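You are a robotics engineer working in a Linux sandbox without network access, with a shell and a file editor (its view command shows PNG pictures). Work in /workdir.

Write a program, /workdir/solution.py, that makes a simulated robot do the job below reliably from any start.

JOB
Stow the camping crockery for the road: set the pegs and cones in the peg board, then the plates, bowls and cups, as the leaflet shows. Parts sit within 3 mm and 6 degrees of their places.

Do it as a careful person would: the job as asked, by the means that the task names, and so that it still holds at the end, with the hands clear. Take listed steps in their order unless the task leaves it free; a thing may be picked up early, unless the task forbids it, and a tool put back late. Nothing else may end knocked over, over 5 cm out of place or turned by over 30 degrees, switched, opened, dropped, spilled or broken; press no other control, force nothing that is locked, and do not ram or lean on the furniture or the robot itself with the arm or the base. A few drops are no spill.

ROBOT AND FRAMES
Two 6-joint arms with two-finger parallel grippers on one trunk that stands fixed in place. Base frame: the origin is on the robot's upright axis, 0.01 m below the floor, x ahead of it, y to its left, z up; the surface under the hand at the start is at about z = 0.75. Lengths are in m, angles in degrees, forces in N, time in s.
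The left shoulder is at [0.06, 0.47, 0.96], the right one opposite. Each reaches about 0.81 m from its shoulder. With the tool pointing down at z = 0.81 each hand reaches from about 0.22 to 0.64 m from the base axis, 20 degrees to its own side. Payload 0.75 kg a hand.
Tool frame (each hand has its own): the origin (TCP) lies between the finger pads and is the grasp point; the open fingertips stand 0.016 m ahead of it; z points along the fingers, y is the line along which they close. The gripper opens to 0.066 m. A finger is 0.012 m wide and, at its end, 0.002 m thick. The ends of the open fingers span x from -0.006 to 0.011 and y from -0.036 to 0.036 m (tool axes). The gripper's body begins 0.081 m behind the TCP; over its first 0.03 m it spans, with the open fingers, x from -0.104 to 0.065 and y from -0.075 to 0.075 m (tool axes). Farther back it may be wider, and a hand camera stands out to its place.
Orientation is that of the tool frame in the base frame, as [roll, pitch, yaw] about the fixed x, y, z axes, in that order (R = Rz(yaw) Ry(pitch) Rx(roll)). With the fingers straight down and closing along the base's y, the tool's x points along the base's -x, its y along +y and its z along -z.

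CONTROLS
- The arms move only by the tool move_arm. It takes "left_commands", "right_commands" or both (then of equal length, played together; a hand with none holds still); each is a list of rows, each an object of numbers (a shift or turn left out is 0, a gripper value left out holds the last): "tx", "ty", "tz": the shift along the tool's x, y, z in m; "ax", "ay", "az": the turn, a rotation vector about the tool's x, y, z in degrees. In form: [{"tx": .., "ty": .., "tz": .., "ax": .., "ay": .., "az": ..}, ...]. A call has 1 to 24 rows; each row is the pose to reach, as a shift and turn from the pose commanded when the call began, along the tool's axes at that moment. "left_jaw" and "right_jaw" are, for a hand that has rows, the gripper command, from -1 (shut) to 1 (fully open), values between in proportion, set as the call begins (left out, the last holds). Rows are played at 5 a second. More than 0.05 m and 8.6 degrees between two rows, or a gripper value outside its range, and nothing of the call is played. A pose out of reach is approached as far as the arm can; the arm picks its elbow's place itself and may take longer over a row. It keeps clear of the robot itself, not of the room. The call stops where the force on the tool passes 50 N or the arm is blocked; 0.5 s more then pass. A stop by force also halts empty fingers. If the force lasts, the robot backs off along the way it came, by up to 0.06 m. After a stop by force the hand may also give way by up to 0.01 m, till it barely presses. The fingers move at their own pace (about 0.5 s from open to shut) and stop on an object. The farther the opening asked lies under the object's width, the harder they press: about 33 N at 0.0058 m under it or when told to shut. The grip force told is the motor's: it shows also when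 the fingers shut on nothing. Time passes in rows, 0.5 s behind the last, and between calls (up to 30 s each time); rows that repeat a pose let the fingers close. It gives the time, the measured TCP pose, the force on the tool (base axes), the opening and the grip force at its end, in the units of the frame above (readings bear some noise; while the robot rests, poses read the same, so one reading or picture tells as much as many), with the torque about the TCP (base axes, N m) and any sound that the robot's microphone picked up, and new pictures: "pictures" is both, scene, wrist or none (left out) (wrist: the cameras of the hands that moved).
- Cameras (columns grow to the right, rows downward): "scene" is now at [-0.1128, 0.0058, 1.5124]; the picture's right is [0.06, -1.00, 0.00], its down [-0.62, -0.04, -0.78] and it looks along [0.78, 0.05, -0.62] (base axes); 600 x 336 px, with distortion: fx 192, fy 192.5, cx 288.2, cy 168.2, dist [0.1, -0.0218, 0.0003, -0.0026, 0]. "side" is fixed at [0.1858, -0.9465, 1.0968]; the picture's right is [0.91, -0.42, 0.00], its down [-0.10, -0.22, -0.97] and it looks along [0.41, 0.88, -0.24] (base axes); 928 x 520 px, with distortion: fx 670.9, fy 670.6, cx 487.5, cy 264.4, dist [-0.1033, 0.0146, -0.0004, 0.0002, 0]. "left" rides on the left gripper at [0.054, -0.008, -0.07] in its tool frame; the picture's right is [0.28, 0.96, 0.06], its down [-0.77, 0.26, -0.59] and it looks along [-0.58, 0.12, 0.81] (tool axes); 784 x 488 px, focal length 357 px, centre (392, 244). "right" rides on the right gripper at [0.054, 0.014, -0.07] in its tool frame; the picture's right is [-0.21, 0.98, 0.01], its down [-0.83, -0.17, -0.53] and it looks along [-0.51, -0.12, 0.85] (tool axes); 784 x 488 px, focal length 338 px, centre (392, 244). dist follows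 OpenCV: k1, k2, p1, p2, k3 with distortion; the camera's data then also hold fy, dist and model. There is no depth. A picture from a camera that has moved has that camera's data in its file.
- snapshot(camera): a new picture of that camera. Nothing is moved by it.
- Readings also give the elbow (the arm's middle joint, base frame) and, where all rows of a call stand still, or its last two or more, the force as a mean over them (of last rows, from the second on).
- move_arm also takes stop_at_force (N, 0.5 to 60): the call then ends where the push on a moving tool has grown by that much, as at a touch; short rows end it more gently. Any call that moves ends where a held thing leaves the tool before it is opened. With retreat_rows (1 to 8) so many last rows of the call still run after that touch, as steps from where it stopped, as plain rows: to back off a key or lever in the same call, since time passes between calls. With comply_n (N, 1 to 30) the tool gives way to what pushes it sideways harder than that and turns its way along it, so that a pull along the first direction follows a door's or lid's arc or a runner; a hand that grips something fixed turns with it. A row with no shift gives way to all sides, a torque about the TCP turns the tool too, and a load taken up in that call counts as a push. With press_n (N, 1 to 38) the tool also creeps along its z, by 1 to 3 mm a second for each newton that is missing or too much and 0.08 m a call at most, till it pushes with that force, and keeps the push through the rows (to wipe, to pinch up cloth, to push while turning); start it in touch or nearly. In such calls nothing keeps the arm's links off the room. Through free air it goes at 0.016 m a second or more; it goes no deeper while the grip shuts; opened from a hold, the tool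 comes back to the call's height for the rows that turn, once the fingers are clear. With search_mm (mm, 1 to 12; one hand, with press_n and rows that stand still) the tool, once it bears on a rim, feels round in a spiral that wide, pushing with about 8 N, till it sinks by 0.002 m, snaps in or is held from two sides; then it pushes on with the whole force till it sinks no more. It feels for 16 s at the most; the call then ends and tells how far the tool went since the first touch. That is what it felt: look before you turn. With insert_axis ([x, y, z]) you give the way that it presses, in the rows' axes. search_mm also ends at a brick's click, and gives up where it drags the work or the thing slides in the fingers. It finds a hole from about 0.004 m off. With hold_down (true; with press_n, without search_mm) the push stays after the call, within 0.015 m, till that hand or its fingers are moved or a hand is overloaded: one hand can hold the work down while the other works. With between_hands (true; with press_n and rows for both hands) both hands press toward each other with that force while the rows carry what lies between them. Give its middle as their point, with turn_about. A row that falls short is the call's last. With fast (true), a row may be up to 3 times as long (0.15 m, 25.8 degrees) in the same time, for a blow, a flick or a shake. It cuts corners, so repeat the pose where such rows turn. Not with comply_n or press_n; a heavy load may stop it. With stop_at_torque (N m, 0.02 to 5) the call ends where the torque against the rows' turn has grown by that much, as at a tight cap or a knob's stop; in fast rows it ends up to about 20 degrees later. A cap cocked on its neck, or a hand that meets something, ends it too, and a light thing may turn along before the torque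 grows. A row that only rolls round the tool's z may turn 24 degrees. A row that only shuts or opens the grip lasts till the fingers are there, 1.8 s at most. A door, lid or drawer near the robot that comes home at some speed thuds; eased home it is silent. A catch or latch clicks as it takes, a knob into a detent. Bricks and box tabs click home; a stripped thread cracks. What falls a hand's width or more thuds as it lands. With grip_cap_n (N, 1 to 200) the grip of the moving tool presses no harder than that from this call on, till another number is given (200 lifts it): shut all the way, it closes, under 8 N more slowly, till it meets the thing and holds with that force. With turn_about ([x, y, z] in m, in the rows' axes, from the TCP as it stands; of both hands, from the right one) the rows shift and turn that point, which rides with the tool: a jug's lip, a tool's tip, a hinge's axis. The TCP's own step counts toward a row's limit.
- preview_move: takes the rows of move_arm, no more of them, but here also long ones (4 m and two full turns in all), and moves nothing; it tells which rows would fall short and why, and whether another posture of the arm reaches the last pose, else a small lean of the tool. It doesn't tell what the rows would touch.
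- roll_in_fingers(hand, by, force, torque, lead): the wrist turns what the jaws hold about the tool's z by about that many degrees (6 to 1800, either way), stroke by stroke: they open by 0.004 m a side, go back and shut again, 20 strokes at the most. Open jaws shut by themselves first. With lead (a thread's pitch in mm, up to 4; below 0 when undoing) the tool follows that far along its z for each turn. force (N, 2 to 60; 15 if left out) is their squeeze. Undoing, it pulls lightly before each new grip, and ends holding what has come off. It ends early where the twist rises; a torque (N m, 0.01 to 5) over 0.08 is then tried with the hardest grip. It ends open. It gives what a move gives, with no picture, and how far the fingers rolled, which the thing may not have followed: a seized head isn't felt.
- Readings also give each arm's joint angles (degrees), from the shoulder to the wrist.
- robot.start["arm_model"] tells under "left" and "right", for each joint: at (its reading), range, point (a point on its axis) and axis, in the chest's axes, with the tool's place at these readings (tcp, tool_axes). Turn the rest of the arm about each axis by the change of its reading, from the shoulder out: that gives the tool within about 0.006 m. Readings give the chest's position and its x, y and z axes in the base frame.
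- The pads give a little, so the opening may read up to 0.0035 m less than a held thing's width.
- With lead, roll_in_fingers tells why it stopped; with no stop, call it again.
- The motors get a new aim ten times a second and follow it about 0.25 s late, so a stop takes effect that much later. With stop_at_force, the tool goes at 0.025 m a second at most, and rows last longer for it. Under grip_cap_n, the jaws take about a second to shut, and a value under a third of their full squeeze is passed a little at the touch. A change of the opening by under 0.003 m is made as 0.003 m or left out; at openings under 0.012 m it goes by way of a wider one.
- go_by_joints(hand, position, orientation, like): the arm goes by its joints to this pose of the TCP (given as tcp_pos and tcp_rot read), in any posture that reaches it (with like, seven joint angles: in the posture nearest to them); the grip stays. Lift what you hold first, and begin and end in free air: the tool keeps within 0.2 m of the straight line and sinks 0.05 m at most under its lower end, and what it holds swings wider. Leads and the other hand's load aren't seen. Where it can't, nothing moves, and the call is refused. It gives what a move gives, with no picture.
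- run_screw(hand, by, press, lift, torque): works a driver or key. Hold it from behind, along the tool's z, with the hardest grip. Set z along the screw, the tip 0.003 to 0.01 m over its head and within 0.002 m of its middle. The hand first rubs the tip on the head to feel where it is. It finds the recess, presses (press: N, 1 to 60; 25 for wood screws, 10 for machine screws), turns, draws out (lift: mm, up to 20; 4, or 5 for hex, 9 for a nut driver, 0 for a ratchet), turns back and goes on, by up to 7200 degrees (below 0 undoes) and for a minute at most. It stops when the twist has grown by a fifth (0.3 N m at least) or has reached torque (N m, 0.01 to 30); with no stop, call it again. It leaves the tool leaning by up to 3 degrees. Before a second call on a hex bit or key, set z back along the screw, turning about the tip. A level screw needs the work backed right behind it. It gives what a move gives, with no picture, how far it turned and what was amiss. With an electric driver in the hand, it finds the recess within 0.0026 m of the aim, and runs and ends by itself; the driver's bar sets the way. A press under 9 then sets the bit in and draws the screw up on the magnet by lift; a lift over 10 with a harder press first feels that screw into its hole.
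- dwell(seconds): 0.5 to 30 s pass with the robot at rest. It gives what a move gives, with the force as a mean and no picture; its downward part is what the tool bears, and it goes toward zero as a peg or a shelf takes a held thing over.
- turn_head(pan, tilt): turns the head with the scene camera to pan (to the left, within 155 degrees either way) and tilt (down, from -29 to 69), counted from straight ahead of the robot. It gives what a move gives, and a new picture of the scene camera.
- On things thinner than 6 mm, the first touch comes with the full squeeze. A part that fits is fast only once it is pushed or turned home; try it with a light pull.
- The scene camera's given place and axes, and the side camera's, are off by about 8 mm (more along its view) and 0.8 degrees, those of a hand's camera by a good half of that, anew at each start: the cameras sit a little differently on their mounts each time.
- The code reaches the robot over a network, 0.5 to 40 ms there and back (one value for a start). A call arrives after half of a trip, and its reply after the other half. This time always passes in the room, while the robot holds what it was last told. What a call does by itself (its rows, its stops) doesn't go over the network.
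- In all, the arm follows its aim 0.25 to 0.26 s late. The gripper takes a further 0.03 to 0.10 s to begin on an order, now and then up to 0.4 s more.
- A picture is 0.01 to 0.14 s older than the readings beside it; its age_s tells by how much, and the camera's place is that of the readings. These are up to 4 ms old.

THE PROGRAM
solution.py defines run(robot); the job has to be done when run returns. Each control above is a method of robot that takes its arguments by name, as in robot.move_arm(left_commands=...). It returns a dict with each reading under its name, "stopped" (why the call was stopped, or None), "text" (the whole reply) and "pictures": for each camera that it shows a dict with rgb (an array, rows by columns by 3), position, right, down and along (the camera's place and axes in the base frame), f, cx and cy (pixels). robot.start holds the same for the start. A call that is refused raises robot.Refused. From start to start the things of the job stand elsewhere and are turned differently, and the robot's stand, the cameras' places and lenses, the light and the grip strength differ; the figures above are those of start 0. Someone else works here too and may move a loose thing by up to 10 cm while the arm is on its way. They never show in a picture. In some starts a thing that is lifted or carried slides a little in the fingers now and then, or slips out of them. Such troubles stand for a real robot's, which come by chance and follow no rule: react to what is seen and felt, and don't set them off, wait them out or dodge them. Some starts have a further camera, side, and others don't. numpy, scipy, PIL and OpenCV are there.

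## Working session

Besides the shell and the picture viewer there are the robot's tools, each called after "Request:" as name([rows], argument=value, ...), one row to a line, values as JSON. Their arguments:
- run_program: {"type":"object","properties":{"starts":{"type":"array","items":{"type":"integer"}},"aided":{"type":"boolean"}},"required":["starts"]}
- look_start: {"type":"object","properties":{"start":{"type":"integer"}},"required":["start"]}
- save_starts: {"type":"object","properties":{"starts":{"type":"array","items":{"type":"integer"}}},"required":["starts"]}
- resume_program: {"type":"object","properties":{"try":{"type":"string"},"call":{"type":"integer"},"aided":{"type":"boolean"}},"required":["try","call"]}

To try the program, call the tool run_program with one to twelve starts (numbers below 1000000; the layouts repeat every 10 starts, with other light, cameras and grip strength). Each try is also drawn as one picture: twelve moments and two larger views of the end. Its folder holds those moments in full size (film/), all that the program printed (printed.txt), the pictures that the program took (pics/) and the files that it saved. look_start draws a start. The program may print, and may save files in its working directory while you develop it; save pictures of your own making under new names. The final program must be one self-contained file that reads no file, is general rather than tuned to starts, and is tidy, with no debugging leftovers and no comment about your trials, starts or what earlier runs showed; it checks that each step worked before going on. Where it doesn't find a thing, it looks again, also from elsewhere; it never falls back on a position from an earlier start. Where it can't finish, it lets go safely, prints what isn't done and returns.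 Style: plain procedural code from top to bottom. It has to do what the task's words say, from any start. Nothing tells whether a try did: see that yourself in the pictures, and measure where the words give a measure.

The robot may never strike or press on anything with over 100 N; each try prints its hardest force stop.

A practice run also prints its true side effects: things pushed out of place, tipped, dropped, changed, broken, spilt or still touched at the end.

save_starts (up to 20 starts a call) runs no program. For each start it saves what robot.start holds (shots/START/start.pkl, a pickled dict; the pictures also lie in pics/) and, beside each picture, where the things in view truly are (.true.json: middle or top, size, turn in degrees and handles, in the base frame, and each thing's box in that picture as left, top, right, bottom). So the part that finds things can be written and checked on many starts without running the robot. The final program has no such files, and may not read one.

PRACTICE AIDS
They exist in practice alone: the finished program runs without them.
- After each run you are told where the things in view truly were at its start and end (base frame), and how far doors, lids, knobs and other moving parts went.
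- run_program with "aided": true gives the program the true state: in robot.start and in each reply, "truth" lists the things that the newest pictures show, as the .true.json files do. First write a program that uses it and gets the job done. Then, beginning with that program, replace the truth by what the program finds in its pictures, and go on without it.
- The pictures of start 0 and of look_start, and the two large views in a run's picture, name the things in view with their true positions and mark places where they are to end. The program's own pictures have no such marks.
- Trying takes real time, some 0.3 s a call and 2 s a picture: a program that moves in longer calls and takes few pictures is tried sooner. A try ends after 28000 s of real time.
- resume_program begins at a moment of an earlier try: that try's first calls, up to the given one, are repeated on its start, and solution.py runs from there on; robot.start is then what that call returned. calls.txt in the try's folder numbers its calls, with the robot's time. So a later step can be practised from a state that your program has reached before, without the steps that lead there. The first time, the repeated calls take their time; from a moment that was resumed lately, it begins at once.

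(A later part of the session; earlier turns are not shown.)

```bash
cd /workdir && ls && wc -l src/*.py && cat src/a_head.py src/b_arm.py
```

```text
__pycache__
an1.py
an10.py
an11.py
an12.py
an13.py
an14.py
an15.py
an16.py
an17.py
an18.py
an19.py
an2.py
an20.py
an21.py
an3.py
an4.py
an5.py
an6.py
an7.py
an8.py
an9.py
build.sh
cal.pkl
crop.py
dry.py
logs.py
mont.py
mounts.pkl
offline.py
part.sh
pics
resume.sh
runs
shots
solution.py
src
start0
summ.sh
v
   99 src/a_head.py
  195 src/b_arm.py
  250 src/c_see.py
  210 src/d_things.py
   52 src/devlog.py
  149 src/e_plan.py
   39 src/exp1.py
   55 src/exp2.py
   57 src/exp3.py
   54 src/exp4.py
  107 src/f_survey.py
  201 src/g_handle.py
   81 src/h_job.py
   37 src/t1.py
   54 src/t2.py
   33 src/t3.py
   13 src/t4.py
 1686 total
"""Stow the camping crockery: pegs, cones, plates, bowls and cups, as the leaflet shows."""
from itertools import product
from operator import itemgetter
from types import SimpleNamespace as Record

import cv2
import numpy as np
from scipy.optimize import least_squares
from scipy.spatial import cKDTree
from scipy.spatial.transform import Rotation

MM = 0.001
DEG = np.pi / 180
UP = np.array([0.0, 0.0, 1.0])
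norm, inv, first_of = np.linalg.norm, np.linalg.inv, itemgetter(0)

# The kit at its nominal size; its true scale is measured on the board.
TABLE_Z = 0.75
PITCH = 0.055
BOARD_HALF = np.array([0.12, 0.175])
BOARD_THICKNESS = 0.018
HOLE_RADIUS = 0.0043
PIN = 0.0137
PINNED = ('peg', 'cone')
DISHES = ('plate', 'bowl')
HOLES = [(col, row) for row in range(4) for col in range(6)]

# The hand, in the tool frame; a finger's y is counted from its pad.
OPENING = 0.066
HAND_LENGTH = 0.2
REACH = 0.594
FINGER_END = MM * np.array([[8.44, 0.05, 16.26], [-1.53, 0.05, 16.26], [8.44, 1.52, 16.26], [-1.53, 1.52, 16.26],
                            [15.69, 3.33, -20], [-7.89, 3.33, -20], [15.69, 17.61, -20], [-7.89, 17.61, -20]])
FINGER_ROOT = np.r_[FINGER_END[4:], MM * np.array([[33, 7, -55], [33, 30, -55], [-16, 7, -66], [-16, 30, -66]])]


class Trouble(Exception):
    """A step could not be done."""


# ---------------------------------------------------------------- geometry

def unit(v):
    return v / np.maximum(norm(v, axis=-1, keepdims=True), 1e-12)


def rotation(vector):
    return cv2.Rodrigues(np.asarray(vector, float))[0]


def rotation_vector(matrix):
    return Rotation.from_matrix(matrix[:3, :3]).as_rotvec()


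def frame(position=(0, 0, 0), axes=np.eye(3)):
    pose = np.eye(4)
    pose[:3, :3], pose[:3, 3] = axes, position
    return pose


def small_move(six):
    return frame(six[:3], rotation(six[3:]))


def as_six(pose):
    return np.r_[pose[:3, 3], rotation_vector(pose)]


def turn_about(point, vector):
    axes = rotation(vector)
    return frame(point - axes @ point, axes)


def shifted(pose, by):
    return frame(by) @ pose


def transform(pose, points):
    return points @ pose[:3, :3].T + pose[:3, 3]


def heading(angle):
    return np.array([np.cos(angle), np.sin(angle), 0.0])


def tool_pose(position, azimuth, tilt, roll=0.0):
    """Fingers down, then leaning toward the azimuth by tilt and rolled about themselves."""
    return frame(position, rotation(UP * azimuth) @ rotation([0, np.pi - tilt, 0]) @ rotation(UP * roll))


def between(a, b, part):
    turn = rotation(part * rotation_vector(inv(a) @ b))
    return frame(a[:3, 3] + part * (b[:3, 3] - a[:3, 3]), a[:3, :3] @ turn)


def turn_onto(a, b):
    """The shortest rotation vector that takes direction a to direction b."""
    cross = np.cross(a, b)
    return unit(cross) * np.arctan2(norm(cross), a @ b)


# ---------------------------------------------------------------- arms

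JOINTS = [0, 1, 3, 4, 5, 6]
SAG = DEG * np.array([0, -0.95, -0.2, 0, -0.15, 0])
FRICTION = DEG * np.array([0.1, 0.9, 0.3, 0.2, 0.2, 0.2])
LAG_NOISE = DEG * np.array([0.07, 0.2, 0.3, 0.25, 0.2, 0.25])
LAG_DOUBT = DEG * np.array([0.05, 0.25, 0.25, 0.15, 0.2, 0.1, 0.04, 0.2, 0.12, 0.06, 0.08, 0.06])
COMMAND_DOUBT = np.array([0.005, 0.005, 0.008, 0.01, 0.01, 0.01])


def make_arm(start, name):
    model = start['arm_model'][name]
    chest = np.array(start['chest position'])
    arm = Record(name=name, side=1 if name == 'left' else -1,
                 axes=unit(np.array(model['axis'])[JOINTS]), points=np.array(model['point'])[JOINTS] + chest,
                 rest=DEG * np.array(model['at'])[JOINTS], limits=DEG * np.array(model['range'])[JOINTS],
                 tool=frame(model['tcp'] + chest, Rotation.from_matrix(np.array(model['tool_axes']).T).as_matrix()),
                 offsets=np.zeros(6), base_shift=np.zeros(3), lag=np.r_[SAG, FRICTION], way=np.zeros(6),
                 doubt=np.diag(np.r_[COMMAND_DOUBT, LAG_DOUBT] ** 2), held=None, sightings=[], finger_edges=None)
    arm.shoulder = arm.points[1]
    read_arm(arm, start)
    arm.command = shifted(arm.reading, 0.006 * UP)
    arm.mount = arm.given_mount = inv(arm.reading) @ camera_frame(start['pictures'][name])
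    return arm


def forward(arm, joints):
    """The tool's pose, its Jacobian and the joints' places."""
    pose, axes, points = np.eye(4), [], []
    for axis, point, angle in zip(arm.axes, arm.points, joints - arm.rest):
        axes.append(pose[:3, :3] @ axis)
        points.append(transform(pose, point))
        pose = pose @ turn_about(point, axis * angle)
    pose, axes, points = pose @ arm.tool, np.array(axes), np.array(points)
    return pose, np.r_[np.cross(axes, pose[:3, 3] - points).T, axes.T], points


def pose_error(goal, pose):
    return np.r_[goal[:3, 3] - pose[:3, 3], rotation_vector(goal[:3, :3] @ pose[:3, :3].T)]


def true_pose(arm, joints):
    return shifted(forward(arm, joints + arm.offsets)[0], arm.base_shift)


def joints_for(arm, goal, near):
    """The joint readings at which the tool truly stands at the goal; a straight wrist may miss its azimuth."""
    goal, joints = shifted(goal, -arm.base_shift), near
    weights, stay = np.array([1, 1, 1, 0.1, 0.1, 0.003]), np.diag([0, 0, 0, 3e-5, 0, 0])
    for _ in range(40):
        pose, jacobian, _ = forward(arm, joints + arm.offsets)
        weighted = jacobian.T * weights
        step = np.linalg.solve(weighted @ jacobian + stay + 1e-5 * np.eye(6), weighted @ pose_error(goal, pose) + stay @ (near - joints))
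        joints = joints + step * min(1, 0.3 / max(np.abs(step).max(), 1e-9))
        if np.abs(step).max() < 1e-4:
            break
    return joints


def wrist_offset(arm, pose):
    return pose[:3, 3] - HAND_LENGTH * pose[:3, 2] - arm.shoulder - arm.base_shift


def within_reach(arm, pose, reach=REACH):
    """The pose, drawn level toward the shoulder as far as needed."""
    wrist = wrist_offset(arm, pose)
    excess = norm(wrist[:2]) - np.sqrt(max(reach ** 2 - wrist[2] ** 2, 0.04))
    return shifted(pose, -max(excess, 0) * unit(wrist * [1, 1, 0]))


def bearing(arm, point):
    return np.arctan2(*(point - arm.shoulder - arm.base_shift)[1::-1])


def read_arm(arm, reply):
    axes = Rotation.from_euler('xyz', reply[arm.name + '_tcp_rot'], degrees=True).as_matrix()
    arm.reading = frame(reply[arm.name + '_tcp_pos'], axes)
    joints = DEG * np.array(reply[arm.name + '_joint angles'])[JOINTS]
    pose, jacobian, _ = forward(arm, joints)
    weighted = jacobian.T * np.array([30, 30, 30, 1, 1, 1])
    arm.joints = joints + np.linalg.solve(weighted @ jacobian + np.eye(6), weighted @ pose_error(arm.reading, pose))
    arm.pose = true_pose(arm, arm.joints)
    arm.gap, arm.squeeze = reply[arm.name + '_finger_gap'], reply[arm.name + '_gripper_force']
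    arm.force = np.array(reply[arm.name + '_wrist_force'])
    if arm.held:
        arm.held.pose = arm.pose @ arm.grip


def lag_terms(arm, joints, way):
    """The matrix that turns sag and friction into how far each joint's command has to lead it."""
    pose, _, points = forward(arm, joints)
    out = heading(bearing(arm, points[4]))
    weight = np.ones(6)
    weight[1] = np.array([0.8, 1.02, 0.43]) @ (np.array([points[2], points[4], pose[:3, 3]]) - arm.shoulder) @ out
    return np.c_[np.diag(weight), np.diag(weight * way)]


def learn_lag(arm, commanded, moved):
    """Kalman update of the commanded pose, which no reading tells, and of sag and friction."""
    jacobian = forward(arm, commanded)[1]
    terms = lag_terms(arm, arm.joints, arm.way)
    model = np.c_[-np.linalg.solve(jacobian.T @ jacobian + 1e-5 * np.eye(6), jacobian.T), terms][moved]
    surprise = (commanded - arm.joints - terms @ arm.lag)[moved]
    arm.doubt = arm.doubt + np.diag(np.r_[0.02 * COMMAND_DOUBT, 0.2 * LAG_DOUBT[:6], 0.05 * LAG_DOUBT[6:]] ** 2)
    spread = model @ arm.doubt @ model.T + np.diag(LAG_NOISE[moved] ** 2)
    if surprise @ np.linalg.solve(spread, surprise) > 60:
        arm.doubt[:6, :6] += np.diag(COMMAND_DOUBT ** 2)
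        return
    gain = arm.doubt @ model.T @ inv(spread)
    change = gain @ surprise
    arm.doubt = arm.doubt - gain @ model @ arm.doubt
    arm.command = frame(arm.command[:3, 3] + change[:3], rotation(change[3:6]) @ arm.command[:3, :3])
    arm.lag = arm.lag + change[6:]


def lose(thing):
    """Note that a part has to be looked for, beginning where it last was."""
    if thing.holder:
        thing.holder.held = None
    thing.last = thing.pose[:3, 3]
    thing.pose = thing.holder = thing.place = None


def send(w, arm, commands, **options):
    """One call of move_arm through the given commanded poses."""
    rows = [as_six(inv(arm.command) @ command) / [1, 1, 1, DEG, DEG, DEG] for command in commands]
    rows = [dict(zip(('tx', 'ty', 'tz', 'ax', 'ay', 'az'), map(float, row))) for row in rows]
    reply = w.robot.move_arm(**{arm.name + '_commands': rows}, **options)
    for each in w.arms:
        read_arm(each, reply)
    arm.command = commands[-1]
    if 'sound' in reply['text']: print('SOUND', LOG.n, [l for l in reply['text'].split('\n') if 'sound' in l])  #DEV
    if reply['stopped']:
        print('STOP', LOG.n, reply['stopped'], six([arm.gap]), six(arm.pose[:3, 3]), reply['time_s'])  #DEV
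        arm.command = arm.reading
        arm.doubt[:6, :6] += np.diag((2 * COMMAND_DOUBT) ** 2)
        if arm.held and 'force' not in reply['stopped']:
            lose(arm.held)
        raise Trouble(reply['stopped'])


def eased(a, b, pace):
    """Poses from a to b, at most pace apart, that begin and end gently."""
    length = max(norm(b[:3, 3] - a[:3, 3]), min(pace, 0.035) * norm(rotation_vector(inv(a) @ b)) / (6 * DEG), 1e-6)
    count = 1
    while True:
        steps = np.minimum(pace, 0.002 * 2.7 ** np.minimum(np.arange(count) + 0.5, np.arange(count)[::-1]))
        if steps.sum() >= length:
            return [between(a, b, part) for part in np.cumsum(steps) / steps.sum()]
        count += 1


def follow(w, arm, path, free=True):
    """Play a path of joint readings, each joint's command leading by its sag and friction."""
    commands, before = [], arm.joints
    way0, n0 = arm.way, LOG.n  #DEV
    for index, joints in enumerate(path):
        step = joints - (path[index - 1] if index else before)
        way = np.clip(arm.way + step / (0.02 * DEG), -1, 1)
        slack = [joints - step] if abs(way[1] - arm.way[1]) > 0.5 and np.abs(step).max() < DEG else []
        arm.way = way
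        for goal in slack + [joints]:
            commanded = goal + lag_terms(arm, goal, way) @ arm.lag
            last, command = commands[-1] if commands else arm.command, forward(arm, commanded)[0]
            change = as_six(inv(last) @ command)
            parts = int(max(norm(change[:3]) / 0.048, norm(change[3:]) / (8 * DEG))) + 1
            commands += [between(last, command, (k + 1) / parts) for k in range(parts)]
    for first in range(0, len(commands), 24):
        send(w, arm, commands[first:first + 24])
    _pk.dump((n0, LOG.n, arm.name, before, np.array(path), arm.joints, way0, arm.way, arm.lag, commanded, free, forward(arm, arm.joints)[1], bool(arm.held)), open('moves.pkl', 'ab'))  #DEV
    moved = (np.abs(arm.way) > 0.99) & (np.abs(np.array(path) - before).max(0) > 0.1 * DEG)
    if free and moved.any():
        learn_lag(arm, commanded, moved)


def line_path(arm, joints, goal, pace=0.03):
    path = [joints]
    for step in eased(true_pose(arm, joints), goal, pace):
        path.append(joints_for(arm, within_reach(arm, step, REACH + 0.006), path[-1]))
    return path[1:]


def move(w, arm, *goals, pace=0.03, **options):
    """Take the tool in straight lines through the goals."""
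    path = [arm.joints]
    for goal in goals:
        path += line_path(arm, path[-1], goal, pace)
    follow(w, arm, path[1:], **options)


def set_jaw(w, arm, opening, rows=3, **options):
    jaw = float(np.clip(2 * opening / OPENING - 1, -1, 1))
    send(w, arm, [arm.command] * rows, **{arm.name + '_jaw': jaw}, **options)
```

```bash
cd /workdir && cat src/c_see.py src/d_things.py
```

```text
# ---------------------------------------------------------------- pictures

def camera_frame(picture):
    axes = Rotation.from_matrix(np.c_[picture['right'], picture['down'], picture['along']]).as_matrix()
    return frame(picture['position'], axes)


def project(view, points, pose=None):
    pose = view.pose if pose is None else pose
    local = (points - pose[:3, 3]) @ pose[:3, :3]
    return local[..., :2] / np.maximum(local[..., 2:], 1e-3) * view.f + view.centre


def on_level(view, pixels, height):
    rays = np.c_[(pixels - view.centre) / view.f, np.ones(len(pixels))] @ view.pose[:3, :3].T
    return view.pose[:3, 3] + rays * (height - view.pose[2, 3]) / np.minimum(rays[:, 2:], -1e-3)


def sample(image, pixels, outside=0):
    """The image's values at pixel positions given in an array of any shape."""
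    flat = np.clip(pixels.reshape(-1, 2), -9, 9999).astype(np.float32)
    padded = np.r_[flat, np.zeros((1024 - len(flat) % 1024, 2), np.float32)].reshape(-1, 1024, 2)
    values = cv2.remap(image, padded, None, cv2.INTER_LINEAR, borderValue=(outside,) * 4)
    return values.reshape((-1,) + image.shape[2:])[:len(flat)].reshape(pixels.shape[:-1] + image.shape[2:])


def finger_points(points, gap, side):
    return (points + [0, gap / 2, 0]) * [1, side, 1]


def fill_hull(mask, pixels, value):
    cv2.fillConvexPoly(mask, cv2.convexHull(np.clip(pixels, -20000, 20000).round().astype(np.int32)), value)


def hand_view(w, arm, picture):
    view = Record(arm=arm, rgb=picture['rgb'].astype(np.float32), f=picture['f'], joints=arm.joints,
                  centre=np.array([picture['cx'], picture['cy']]) - 0.5, pose=arm.pose @ arm.mount, maps={})
    clear = np.ones(view.rgb.shape[:2], np.float32)
    for each in w.arms:
        for points in [finger_points(part, each.gap, side) for side in (-1, 1) for part in (FINGER_END, FINGER_ROOT)]:
            points = transform(each.pose, points)
            if each is arm or transform(inv(view.pose), points)[:, 2].min() > 0.01:
                fill_hull(clear, project(view, points), 0)
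    view.clear = cv2.erode(clear, np.ones((7, 7)), borderValue=0)
    return view


def snapshot(w, arm):
    return hand_view(w, arm, w.robot.snapshot(camera=arm.name)['pictures'][arm.name])


def find_edges(image, pixels, normals, reach):
    """How far along each normal the strongest nearby edge lies, and its strength."""
    steps = np.arange(-reach - 1.5, reach + 1.6, 0.5)
    line = pixels[:, None] + steps[:, None] * normals[:, None]
    along = normals[:, None, ::-1] * [1, -1]
    profile = sum(sample(image, line + k * along) for k in (-1.2, 0, 1.2)) / 3
    slope = norm((profile[:, 3:] - profile[:, :-3]).reshape(len(pixels), len(steps) - 3, -1), axis=2) / 1.5
    places = (steps[3:] + steps[:-3])[1:-1] / 2
    before, here, after = slope[:, :-2], slope[:, 1:-1], slope[:, 2:]
    peaks = here * ((here >= before) & (here > after))
    best = np.arange(len(pixels)), np.argmax(np.sqrt(peaks) * (1 - 0.6 * (places / reach) ** 2), axis=1)
    bend = np.minimum(before[best] - 2 * here[best] + after[best], -1e-6)
    return places[best[1]] + np.clip(0.25 * (before[best] - after[best]) / bend, -0.25, 0.25), peaks[best]


def pixel_motion(view, points, shifts):
    """How the points' pixels move (points, 2, ways) when they are shifted in several ways (points, ways, 3)."""
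    local = ((points - view.pose[:3, 3]) @ view.pose[:3, :3])[:, None]
    change = shifts @ view.pose[:3, :3]
    depth = np.maximum(local[..., 2:], 1e-3)
    return (view.f * (change[..., :2] - local[..., :2] * change[..., 2:] / depth) / depth).transpose(0, 2, 1)


def rigid_shifts(points, pivot, axes=np.eye(3)):
    """The points' shifts for a unit move along, and a unit turn about, each of the axes (rows)."""
    return np.concatenate([np.broadcast_to(axes, (len(points), 3, 3)), np.cross(axes, (points - pivot)[:, None])], 1)


# ---------------------------------------------------------------- the board and calibration

def hole_places(board, scale, holes=HOLES):
    holes = np.array(holes, float)
    return transform(board, PITCH * scale * np.c_[holes[:, 1] - 1.5, 2.5 - holes[:, 0], np.zeros(len(holes))])


def hole_place(w, hole):
    return hole_places(w.board, w.scale, [hole])[0]


def dark_spots(view, height):
    """The centres of hole-sized dark spots in wood at the given height."""
    red = cv2.GaussianBlur(view.rgb[:, :, 0], (0, 0), 0.7)
    around = cv2.morphologyEx(red, cv2.MORPH_CLOSE, np.ones((45, 45)))
    contours, _ = cv2.findContours((red < 0.62 * around).astype(np.uint8), cv2.RETR_LIST, cv2.CHAIN_APPROX_NONE)
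    spots = []
    for contour in contours:
        x, y, width, tall = cv2.boundingRect(contour)
        box = np.s_[max(y - 3, 0):y + tall + 3, max(x - 3, 0):x + width + 3]
        if not 7 <= len(contour) <= 220 or view.clear[box].mean() < 0.9 or min(x, y) < 3:
            continue
        patch = view.rgb[box]
        ring = np.r_[patch[0], patch[-1], patch[:, 0], patch[:, -1]]
        wood = np.median(ring, axis=0)
        if wood[0] < 1.1 * wood[2] or wood[1] < 0.45 * wood[0] or ring[:, 0].min() < 0.7 * wood[0]:
            continue
        if cv2.contourArea(contour) < 0.85 * cv2.contourArea(cv2.convexHull(contour)) - 2:
            continue
        darkness = np.clip((0.8 - red[box] / wood[0]) / 0.3, 0, 1)
        moments = cv2.moments(darkness)
        if moments['m00'] < 5:
            continue
        pixel = np.array([moments['m10'], moments['m01']]) / moments['m00'] + [x - 3, y - 3]
        corners = on_level(view, pixel + np.array([[0, 0], [1, 0], [0, 1]]), height)
        area = moments['m00'] * norm(np.cross(corners[1] - corners[0], corners[2] - corners[0]))
        if 0.5 < area / (np.pi * HOLE_RADIUS ** 2) < 2.2:
            spots.append(pixel)
    return np.array(spots).reshape(-1, 2)


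def number_holes(view, spots, height):
    """Number the spots of an empty board by where their lattice ends: (hole indices, pixels) or None."""
    places, members = on_level(view, spots, height)[:, :2], np.zeros(len(spots), bool)
    for seed in places:
        steps = [places[np.argmin(norm(places - seed - step, axis=1))] - seed for step in ([0, -PITCH], [PITCH, 0])]
        if max(norm(steps[0] - [0, -PITCH]), norm(steps[1] - [PITCH, 0])) > 0.6 * PITCH or abs(np.linalg.det(steps)) < 1e-3:
            continue
        cells = (places - seed) @ inv(steps)
        for span in (1.5, 2.5, 3.5, 5.5, 5.5):
            good = (norm(cells - cells.round(), axis=1) < 0.17) & (np.abs(cells).max(1) < span)
            mapping = np.linalg.lstsq(np.c_[places, np.ones(len(places))][good], cells[good].round(), rcond=None)[0]
            cells = places @ mapping[:2] + mapping[2]
        if good.sum() > members.sum():
            members, lattice = good, cells[good].round()
    if members.sum() < 8 or (np.ptp(lattice, axis=0) < 2).any():
        return None
    to_picture, scores = cv2.findHomography(lattice, spots[members], cv2.RANSAC, 2)[0], {}
    if to_picture is None:
        return None
    for hole in HOLES:
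        window = np.median(lattice, axis=0).round() - hole + HOLES
        shown = sample(view.clear, cv2.perspectiveTransform(window[None], to_picture)[0]) > 0.9
        found = norm(window[:, None] - lattice, axis=2).min(1) < 0.5
        scores[tuple(window[0])] = found.sum() - 0.7 * (shown & ~found).sum()
    second, first = sorted(scores, key=scores.get)[-2:]
    cells = (lattice - first).astype(int)
    inside = ((cells >= 0) & (cells <= HOLES[-1])).all(1)
    return (cells[inside] @ [1, 6], spots[members][inside]) if scores[first] > scores[second] + 1.5 else None


def fit_camera(view, points, pixels, doubt):
    """The camera pose that shows the points at the pixels, what they tell of it, and the misfits."""
    fitted, total = Record(**vars(view)), np.zeros(6)
    prior = np.diag(np.repeat([doubt, doubt / 0.25], 3) ** -2.0)
    for round_ in range(7):
        misfit = pixels - project(fitted, points)
        slopes = -pixel_motion(fitted, points, rigid_shifts(points, fitted.pose[:3, 3], fitted.pose[:3, :3].T))
        weights = 1 / (0.25 ** 2 + (norm(misfit, axis=1) ** 2 / 4 if round_ > 1 else np.zeros(len(points))))
        told = np.einsum('n,nai,naj->ij', weights, slopes, slopes)
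        total += np.linalg.solve(told + prior, np.einsum('n,nai,na->i', weights, slopes, misfit) - prior @ total)
        fitted.pose = view.pose @ small_move(total)
    return fitted.pose, told, norm(pixels - project(fitted, points), axis=1)


def near_grid(w, view, spots, slack):
    """Pair spots with holes that are expected within slack of them: (hole indices, pixels) or None."""
    if len(spots) < 2:
        return None
    holes = hole_places(w.board, w.scale)
    gaps = (holes[None] - on_level(view, spots, w.board[2, 3])[:, None])[..., :2]
    shifts = gaps[norm(gaps, axis=2) < slack]
    if len(shifts) < 2:
        return None
    width = max(0.003, slack / 3)
    shift = shifts[np.argmax(np.exp(-(norm(shifts[:, None] - shifts, axis=2) / width) ** 2).sum(1))]
    distances = norm(gaps - shift, axis=2) / width
    for limit in (6, 3, 1.5):
        good, nearest = distances.min(1) < 1, distances.argmin(1)
        if good.sum() < 2:
            return None
        pose = fit_camera(view, holes[nearest[good]], spots[good], slack / 3)[0]
        distances = norm(project(view, holes, pose)[None] - spots[:, None], axis=2) / limit
    good = distances.min(1) < 1
    return (distances.argmin(1)[good], spots[good]) if good.sum() >= 2 else None


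def find_finger_edges(arm, views):
    """Points on the open fingers' outline, where they are seen, and the outline's normals."""
    brightest = np.max([view.rgb.mean(2) for view in views], axis=0)
    points, normals = [], []
    for side in (-1, 1):
        corners = finger_points(FINGER_END, OPENING, side)
        for a, b, first, last in ((0, 1, 0.3, 0.7), (1, 5, 0.12, 0.55), (2, 6, 0.1, 0.5)):
            along = unit(np.diff(project(views[0], corners[[a, b]], arm.mount), axis=0)[0])
            points += [corners[a] + part * (corners[b] - corners[a]) for part in np.linspace(first, last, 6)]
            normals += [[along[1], -along[0]]] * 6
    points, normals = np.array(points), np.array(normals)
    pixels = project(views[0], points, arm.mount)
    offsets, strengths = find_edges(brightest, pixels, normals, 14)
    good = strengths > 0.5 * np.median(strengths)
    return points[good], (pixels + offsets[:, None] * normals)[good], normals[good]


CALIBRATION_DOUBT = np.r_[DEG * np.array([1.2, 0.3, 0.3, 3, 1.5, 3]), [0.003, 0.003, 0.005], [0.5 * DEG] * 3, [0.002] * 3]


def calibrate(w):
    """Fit the board's place and scale, the joints' zero errors and the cameras' mounts to all sightings."""
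    def adopt(x):
        w.board, w.scale = frame(x[:3], rotation(UP * x[3])), x[4]
        for arm, own in zip(w.arms, x[5:].reshape(2, -1) * CALIBRATION_DOUBT):
            arm.offsets, arm.mount, arm.base_shift = own[:6], arm.given_mount @ small_move(own[6:12]), own[12:]

    def misfit(x):
        adopt(x)
        parts = [x[5:], [(x[2] - TABLE_Z - BOARD_THICKNESS) / 0.01, (x[4] - 1) / 0.06]]
        for arm in w.arms:
            for seen in arm.sightings:
                camera = w.board @ frame(seen.on_board[:3, 3] * w.scale, seen.on_board[:3, :3])
                parts.append(seen.weight @ as_six(inv(camera) @ true_pose(arm, seen.view.joints) @ arm.mount))
            if arm.finger_edges:
                points, pixels, normals = arm.finger_edges
                parts.append(((project(arm.sightings[0].view, points, arm.mount) - pixels) * normals).sum(1))
        return np.concatenate(parts)

    fit = least_squares(misfit, w.calibration, loss='soft_l1', f_scale=3, x_scale='jac', max_nfev=15)
    w.calibration = fit.x
    w.fit = fit  #DEV
    adopt(fit.x)
    for arm in w.arms:
        arm.pose = true_pose(arm, arm.joints)


def sight_board(w, arm, view):
    """Add a picture of the board to the calibration, if its holes can be told apart."""
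    spots = dark_spots(view, w.board[2, 3])
    match = near_grid(w, view, spots, 0.024) if len(arm.sightings) > 3 else number_holes(view, spots, w.board[2, 3])
    if match is None or len(match[0]) < 5:
        print('no match', arm.name, len(spots))  #DEV
        return
    pose, told, misfit = fit_camera(view, hole_places(w.board, w.scale)[match[0]], match[1], 0.1)
    if np.median(misfit) < 0.6:
        on_board = inv(w.board) @ pose
        on_board[:3, 3] /= w.scale
        spread = inv(told + 100 * np.eye(6)) + np.diag(np.repeat([0.25 * MM, 0.05 * DEG], 3) ** 2)
        arm.sightings.append(Record(view=view, on_board=on_board, weight=np.linalg.cholesky(inv(spread)).T))
        calibrate(w)
    print('sight', arm.name, len(spots), len(match[0]), 'misfit %.2f' % np.median(misfit), 'off', as_six(inv(view.pose) @ pose) / [MM, MM, MM, DEG, DEG, DEG])  #DEV


# ---------------------------------------------------------------- finding the parts

# Each part's outer profile (radius, height) as it is stowed, from the face that it rests on.
PROFILES = {'peg': [(6.1, 0), (6.1, 65.4), (2.6, 70.3)], 'cone': [(21.8, 0), (21.8, 12), (16.9, 36)],
            'plate': [(54.7, 0), (69.9, 25.6)], 'bowl': [(29.2, 0), (46.8, 47.2)], 'cup': [(30.7, 0), (24.7, 71.1)]}
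FLOORS = {'plate': (51.7, 3.9), 'bowl': (26.6, 4.2)}
HUES = {'teal': (175, 40), 'orange': (21, 18), 'red': (5, 19), 'yellow': (43, 17), 'blue': (220, 30)}
KIT = [('plate', 'teal', 2), ('bowl', 'orange', 2), ('cup', 'red', 1), ('cup', 'yellow', 1), ('cup', 'blue', 1),
       ('cone', 'grey', 3), ('peg', 'white', 8)]
NESTING = {'plate': 0.007, 'bowl': 0.0102}
STANDING = np.array([1, 1, 0.1, 0, 0, 0])
SLIDING = np.array([1, 1, 1, 0, 0, 0])


def profile(w, thing):
    return MM * w.scale * np.array(PROFILES[thing.kind])


def outline(w, thing, view, poses, count):
    """Points on the part's visible edges at each pose, their pixels and the edges' normals."""
    shape = profile(w, thing)
    eye = np.einsum('nji,nj->ni', poses[:, :3, :3], view.pose[:3, 3] - poses[:, :3, 3])
    facing, distance = np.arctan2(eye[:, 1:2], eye[:, :1]), norm(eye[:, :2], axis=1, keepdims=True) + 1e-6
    spacing = (2 * shape[-1, 1] + np.pi * (shape[0, 0] + 2 * shape[-1, 0])) / count
    points, tangents, halves = [], [], []

    def on_shape(angle, radius, height):
        return np.stack(np.broadcast_arrays(radius * np.cos(angle), radius * np.sin(angle), height), -1)

    for low, high in zip(shape, shape[1:]):
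        rise = high - low
        halves.append(np.arccos(np.clip((low[0] + rise[0] * (eye[:, 2:] - low[1]) / rise[1]) / distance, -1, 1)))
        steps = int(norm(rise) / spacing) + 1
        radii, heights = (low + (np.arange(steps)[:, None] + 0.5) / steps * rise).T
        for angle in (facing - halves[-1], facing + halves[-1]):
            points.append(on_shape(angle, radii, heights))
            tangents.append(on_shape(angle, rise[0] + 0 * radii, rise[1]) * (np.sin(halves[-1]) > 0.2)[..., None])
    for end, open_to_eye, arc in ((0, eye[:, 2:] < 0, np.pi), (-1, eye[:, 2:] > shape[-1, 1], 2 * np.pi)):
        half, steps = np.where(open_to_eye, np.pi, halves[end]), int(arc * shape[end, 0] / spacing) + 2
        angle = facing + half * np.linspace(-1, 1, 2 * steps + 1)[1::2]
        points.append(on_shape(angle, *shape[end]))
        tangents.append(on_shape(angle + np.pi / 2, 1.0 * (half > 0.2), 0))
    if thing.kind in DISHES:
        for under in [other for other in w.things if other.kind == thing.kind and other.place and other is not thing]:
            rim = under.pose[:3, 3] + UP * shape[-1, 1] - poses[:, None, :3, 3]
            apart = norm(rim[..., :2], axis=2, keepdims=True) > 0.012
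            tangents = [tangent * (apart | (point[..., 2:] > rim[..., 2:])) for point, tangent in zip(points, tangents)]
        angle = facing + np.linspace(0, 2 * np.pi, count // 2, endpoint=False)
        points.append(on_shape(angle, *MM * w.scale * np.array(FLOORS[thing.kind])))
        sight = eye[:, None] - points[-1]
        at_rim = points[-1] + sight * (shape[-1, 1] - points[-1][..., 2:]) / np.maximum(sight[..., 2:], MM)
        tangents.append(on_shape(angle + np.pi / 2, 1.0 * (norm(at_rim[..., :2], axis=2) < shape[-1, 0] - 0.006), 0))
    points = np.concatenate(points, 1) @ poses[:, :3, :3].transpose(0, 2, 1) + poses[:, None, :3, 3]
    tangents = unit(np.concatenate(tangents, 1)) @ poses[:, :3, :3].transpose(0, 2, 1)
    pixels = project(view, points)
    return points, pixels, unit(project(view, points + 0.1 * MM * tangents) - pixels)[..., ::-1] * [1, -1]


def surface(shape, pose, count=16):
    angles = np.linspace(0, 2 * np.pi, count, endpoint=False)
    return transform(pose, np.array([[r * np.cos(a), r * np.sin(a), z] for r, z in shape for a in angles]))


def middle(w, thing, pose=None):
    return transform(thing.pose if pose is None else pose, UP * profile(w, thing)[-1, 1] / 2)


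def colour_map(view, colour):
    """Where the picture may show the given colour."""
    if colour not in view.maps:
        hue, saturation, value = cv2.split(cv2.cvtColor(cv2.GaussianBlur(view.rgb, (0, 0), 1.2) / 255, cv2.COLOR_RGB2HSV))
        light = np.percentile(value[view.clear > 0], 75)
        if colour == 'white':
            mask = (saturation < 0.43) & (value > 0.5 * light)
        elif colour == 'grey':
            mask = (saturation < 0.35) & (value < 0.62 * light)
        else:
            centre, width = HUES[colour]
            mask = (np.abs((hue - centre + 180) % 360 - 180) < width) & (saturation > (0.15 if centre > 90 else 0.5))
        view.maps[colour] = mask.astype(np.float32)
    return view.maps[colour]


def edge_map(view):
    """Each pixel's edge direction as a doubled angle's cosine and sine, faded where the edge is faint."""
    if 'edges' not in view.maps:
        soft = cv2.GaussianBlur(view.rgb, (0, 0), 0.9)
        across, down = cv2.Sobel(soft, -1, 1, 0) / 8, cv2.Sobel(soft, -1, 0, 1) / 8
        parts = np.dstack([(across ** 2 - down ** 2).sum(2), (2 * across * down).sum(2), (across ** 2 + down ** 2).sum(2)])
        parts = cv2.GaussianBlur(parts, (0, 0), 0.8)
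        view.maps['edges'] = parts[..., :2] / (parts[..., 2:] + 40)
    return view.maps['edges']


def open_to_view(w, view, thing, place):
    """Where neither the fingers nor a nearer part cover the picture."""
    mask, eye = view.clear.copy(), view.pose[:3, 3]
    for other in w.things:
        if other is not thing and other.pose is not None:
            points = surface(profile(w, other) + [1.5 * MM, 0], other.pose)
            offset = middle(w, other) - place
            nearer = offset[2] > 0 if norm(offset[:2]) < 0.012 else norm((place + offset - eye)[:2]) < norm((place - eye)[:2])
            if nearer and ((points - eye) @ view.pose[:3, 2]).min() > 0.01 and not (thing.holder and not other.holder):
                fill_hull(mask, project(view, points), 0)
    return mask


def likeness(w, thing, views, poses):
    """From 0 to 1, how well the views show the part's outline and colour at each pose."""
    shape = profile(w, thing)
    core = surface(np.array([shape[0] * 0.6 + [0, 0.2 * shape[-1, 1]], shape[-1] * [0.6, 0.85]]), np.eye(4), 5)
    core = core @ poses[:, :3, :3].transpose(0, 2, 1) + poses[:, None, :3, 3]
    total, weight = np.zeros(len(poses)), np.full(len(poses), 0.15)
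    for view in views:
        mask = open_to_view(w, view, thing, middle(w, thing, poses[0])) if len(poses) == 1 else view.clear
        pixels = project(view, core)
        shown = sample(mask, pixels)
        coloured = (sample(colour_map(view, thing.colour), pixels) * shown).sum(1) / (shown.sum(1) + 0.01)
        shown, likely = shown.mean(1), coloured > 0.45
        if likely.any():
            _, pixels, normals = outline(w, thing, view, poses[likely], 36)
            seen = sample(mask, pixels) * norm(normals, axis=2)
            doubled = np.stack([normals[..., 0] ** 2 - normals[..., 1] ** 2, 2 * normals.prod(2)], 2)
            along = np.maximum((sample(edge_map(view), pixels) * doubled).sum(2), 0) ** 2
            shown[likely] = seen.sum(1) / (norm(normals, axis=2).sum(1) + 0.01)
            total[likely] += (shown ** 2 * coloured)[likely] * (along * seen).sum(1) / (seen.sum(1) + 0.01)
        weight += shown ** 2
    return total / weight


def fit_part(w, thing, views, pose, doubt, reaches=(8, 5, 3, 2, 2), axes=np.eye(3), pivot=None):
    """Move the pose till the outline lies on the views' edges; gives it and the share of the outline that does."""
    total, start = np.zeros(6), pose
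    pivot = pose[:3, 3] if pivot is None else pivot
    masks = [open_to_view(w, view, thing, middle(w, thing, pose)) for view in views]
    prior = np.diag(np.maximum(doubt, 1e-6) ** -2.0)
    for reach in reaches:
        slopes, offsets, firm = [], [], []
        for view, mask in zip(views, masks):
            points, pixels, normals = (each[0] for each in outline(w, thing, view, pose[None], 110))
            seen = sample(mask, pixels) * norm(normals, axis=1) > 0.9
            if seen.sum() > 8:
                offset, strength = find_edges(view.rgb, pixels[seen], normals[seen], reach)
                motion = pixel_motion(view, points[seen], rigid_shifts(points[seen], pivot + total[:3] @ axes, axes))
                slopes.append(np.einsum('na,nai->ni', normals[seen], motion))
                offsets.append(offset)
                firm.append(strength ** 2 / (strength ** 2 + 25))
        if not slopes:
            return start, 0.0
        slopes, offsets, firm, step = np.concatenate(slopes), np.concatenate(offsets), np.concatenate(firm), np.zeros(6)
        for width in (reach, reach / 2, reach / 3):
            weighted = slopes.T * firm / (1 + ((offsets - slopes @ step) / width) ** 2) ** 2 / 2
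            step = np.linalg.solve(weighted @ slopes + prior, weighted @ offsets - prior @ total)
        total += step
        pose = shifted(turn_about(pivot, total[3:] @ axes) @ start, total[:3] @ axes)
    return pose, np.sum((np.abs(offsets - slopes @ step) < 1.3) & (firm > 0.4)) / max(len(firm), 24)


def best_fit(w, thing, views, starts, doubt, **options):
    """Fit from one starting pose after another, till a fit is clearly right."""
    best = starts[0], 0.0
    for start in starts:
        fit = fit_part(w, thing, views, start, doubt, (12, 8, 5, 3, 2, 2), **options)
        if fit[1] > best[1] + 0.04:
            best = fit
        if best[1] > 0.84:
            break
    return best


def anchor(w, view):
    """Set the view's pose by the calibration, and correct it by the holes, pegs and cones that it shows on the board."""
    view.pose = true_pose(view.arm, view.joints) @ view.arm.mount
    holes, spots = near_grid(w, view, dark_spots(view, w.board[2, 3]), 0.009) or ([], [])
    points, pixels = list(hole_places(w.board, w.scale)[holes]), list(spots)
    for thing in w.things if len(holes) < 8 else []:
        if thing.place and thing.kind in PINNED:
            pose, share = fit_part(w, thing, [view], thing.place.pose, SLIDING * 1.5 * MM, (6, 3, 2))
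            if share > 0.85:
                points.append(middle(w, thing, thing.place.pose))
                pixels.append(project(view, middle(w, thing, pose)))
    before = view.pose  #DEV
    if points:
        view.pose = fit_camera(view, np.array(points), np.array(pixels), 0.0008)[0]
    view.fix = '%d+%d %s' % (len(holes), len(points) - len(holes), six(as_six(inv(before) @ view.pose)))  #DEV
    return view


def level_under(w, places):
    """The height of the table, or of the board or holder on it, under each place."""
    on_wood = np.any([(np.abs(transform(inv(pose), places)[..., :2]) < half).all(-1) for pose, half in
                      [(w.board, BOARD_HALF * w.scale)] + w.holders], axis=0)
    return w.board[2, 3] - BOARD_THICKNESS * w.scale * ~on_wood


def spread_poses(low, high, step, height):
    x, y = np.meshgrid(np.arange(low[0], high[0], step), np.arange(low[1], high[1], step))
    poses = np.tile(np.eye(4), (x.size, 1, 1))
    poses[:, :3, 3] = np.c_[x.ravel(), y.ravel(), np.full(x.size, height)]
    return poses


def best_poses(poses, scores, count, apart):
    chosen, scores = [], scores.copy()
    while len(chosen) < count and scores.max() > 0.1:
        chosen.append((scores.max(), poses[scores.argmax()]))
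        scores[norm(poses[:, :2, 3] - chosen[-1][1][:2, 3], axis=1) < apart] = 0
    return chosen
```

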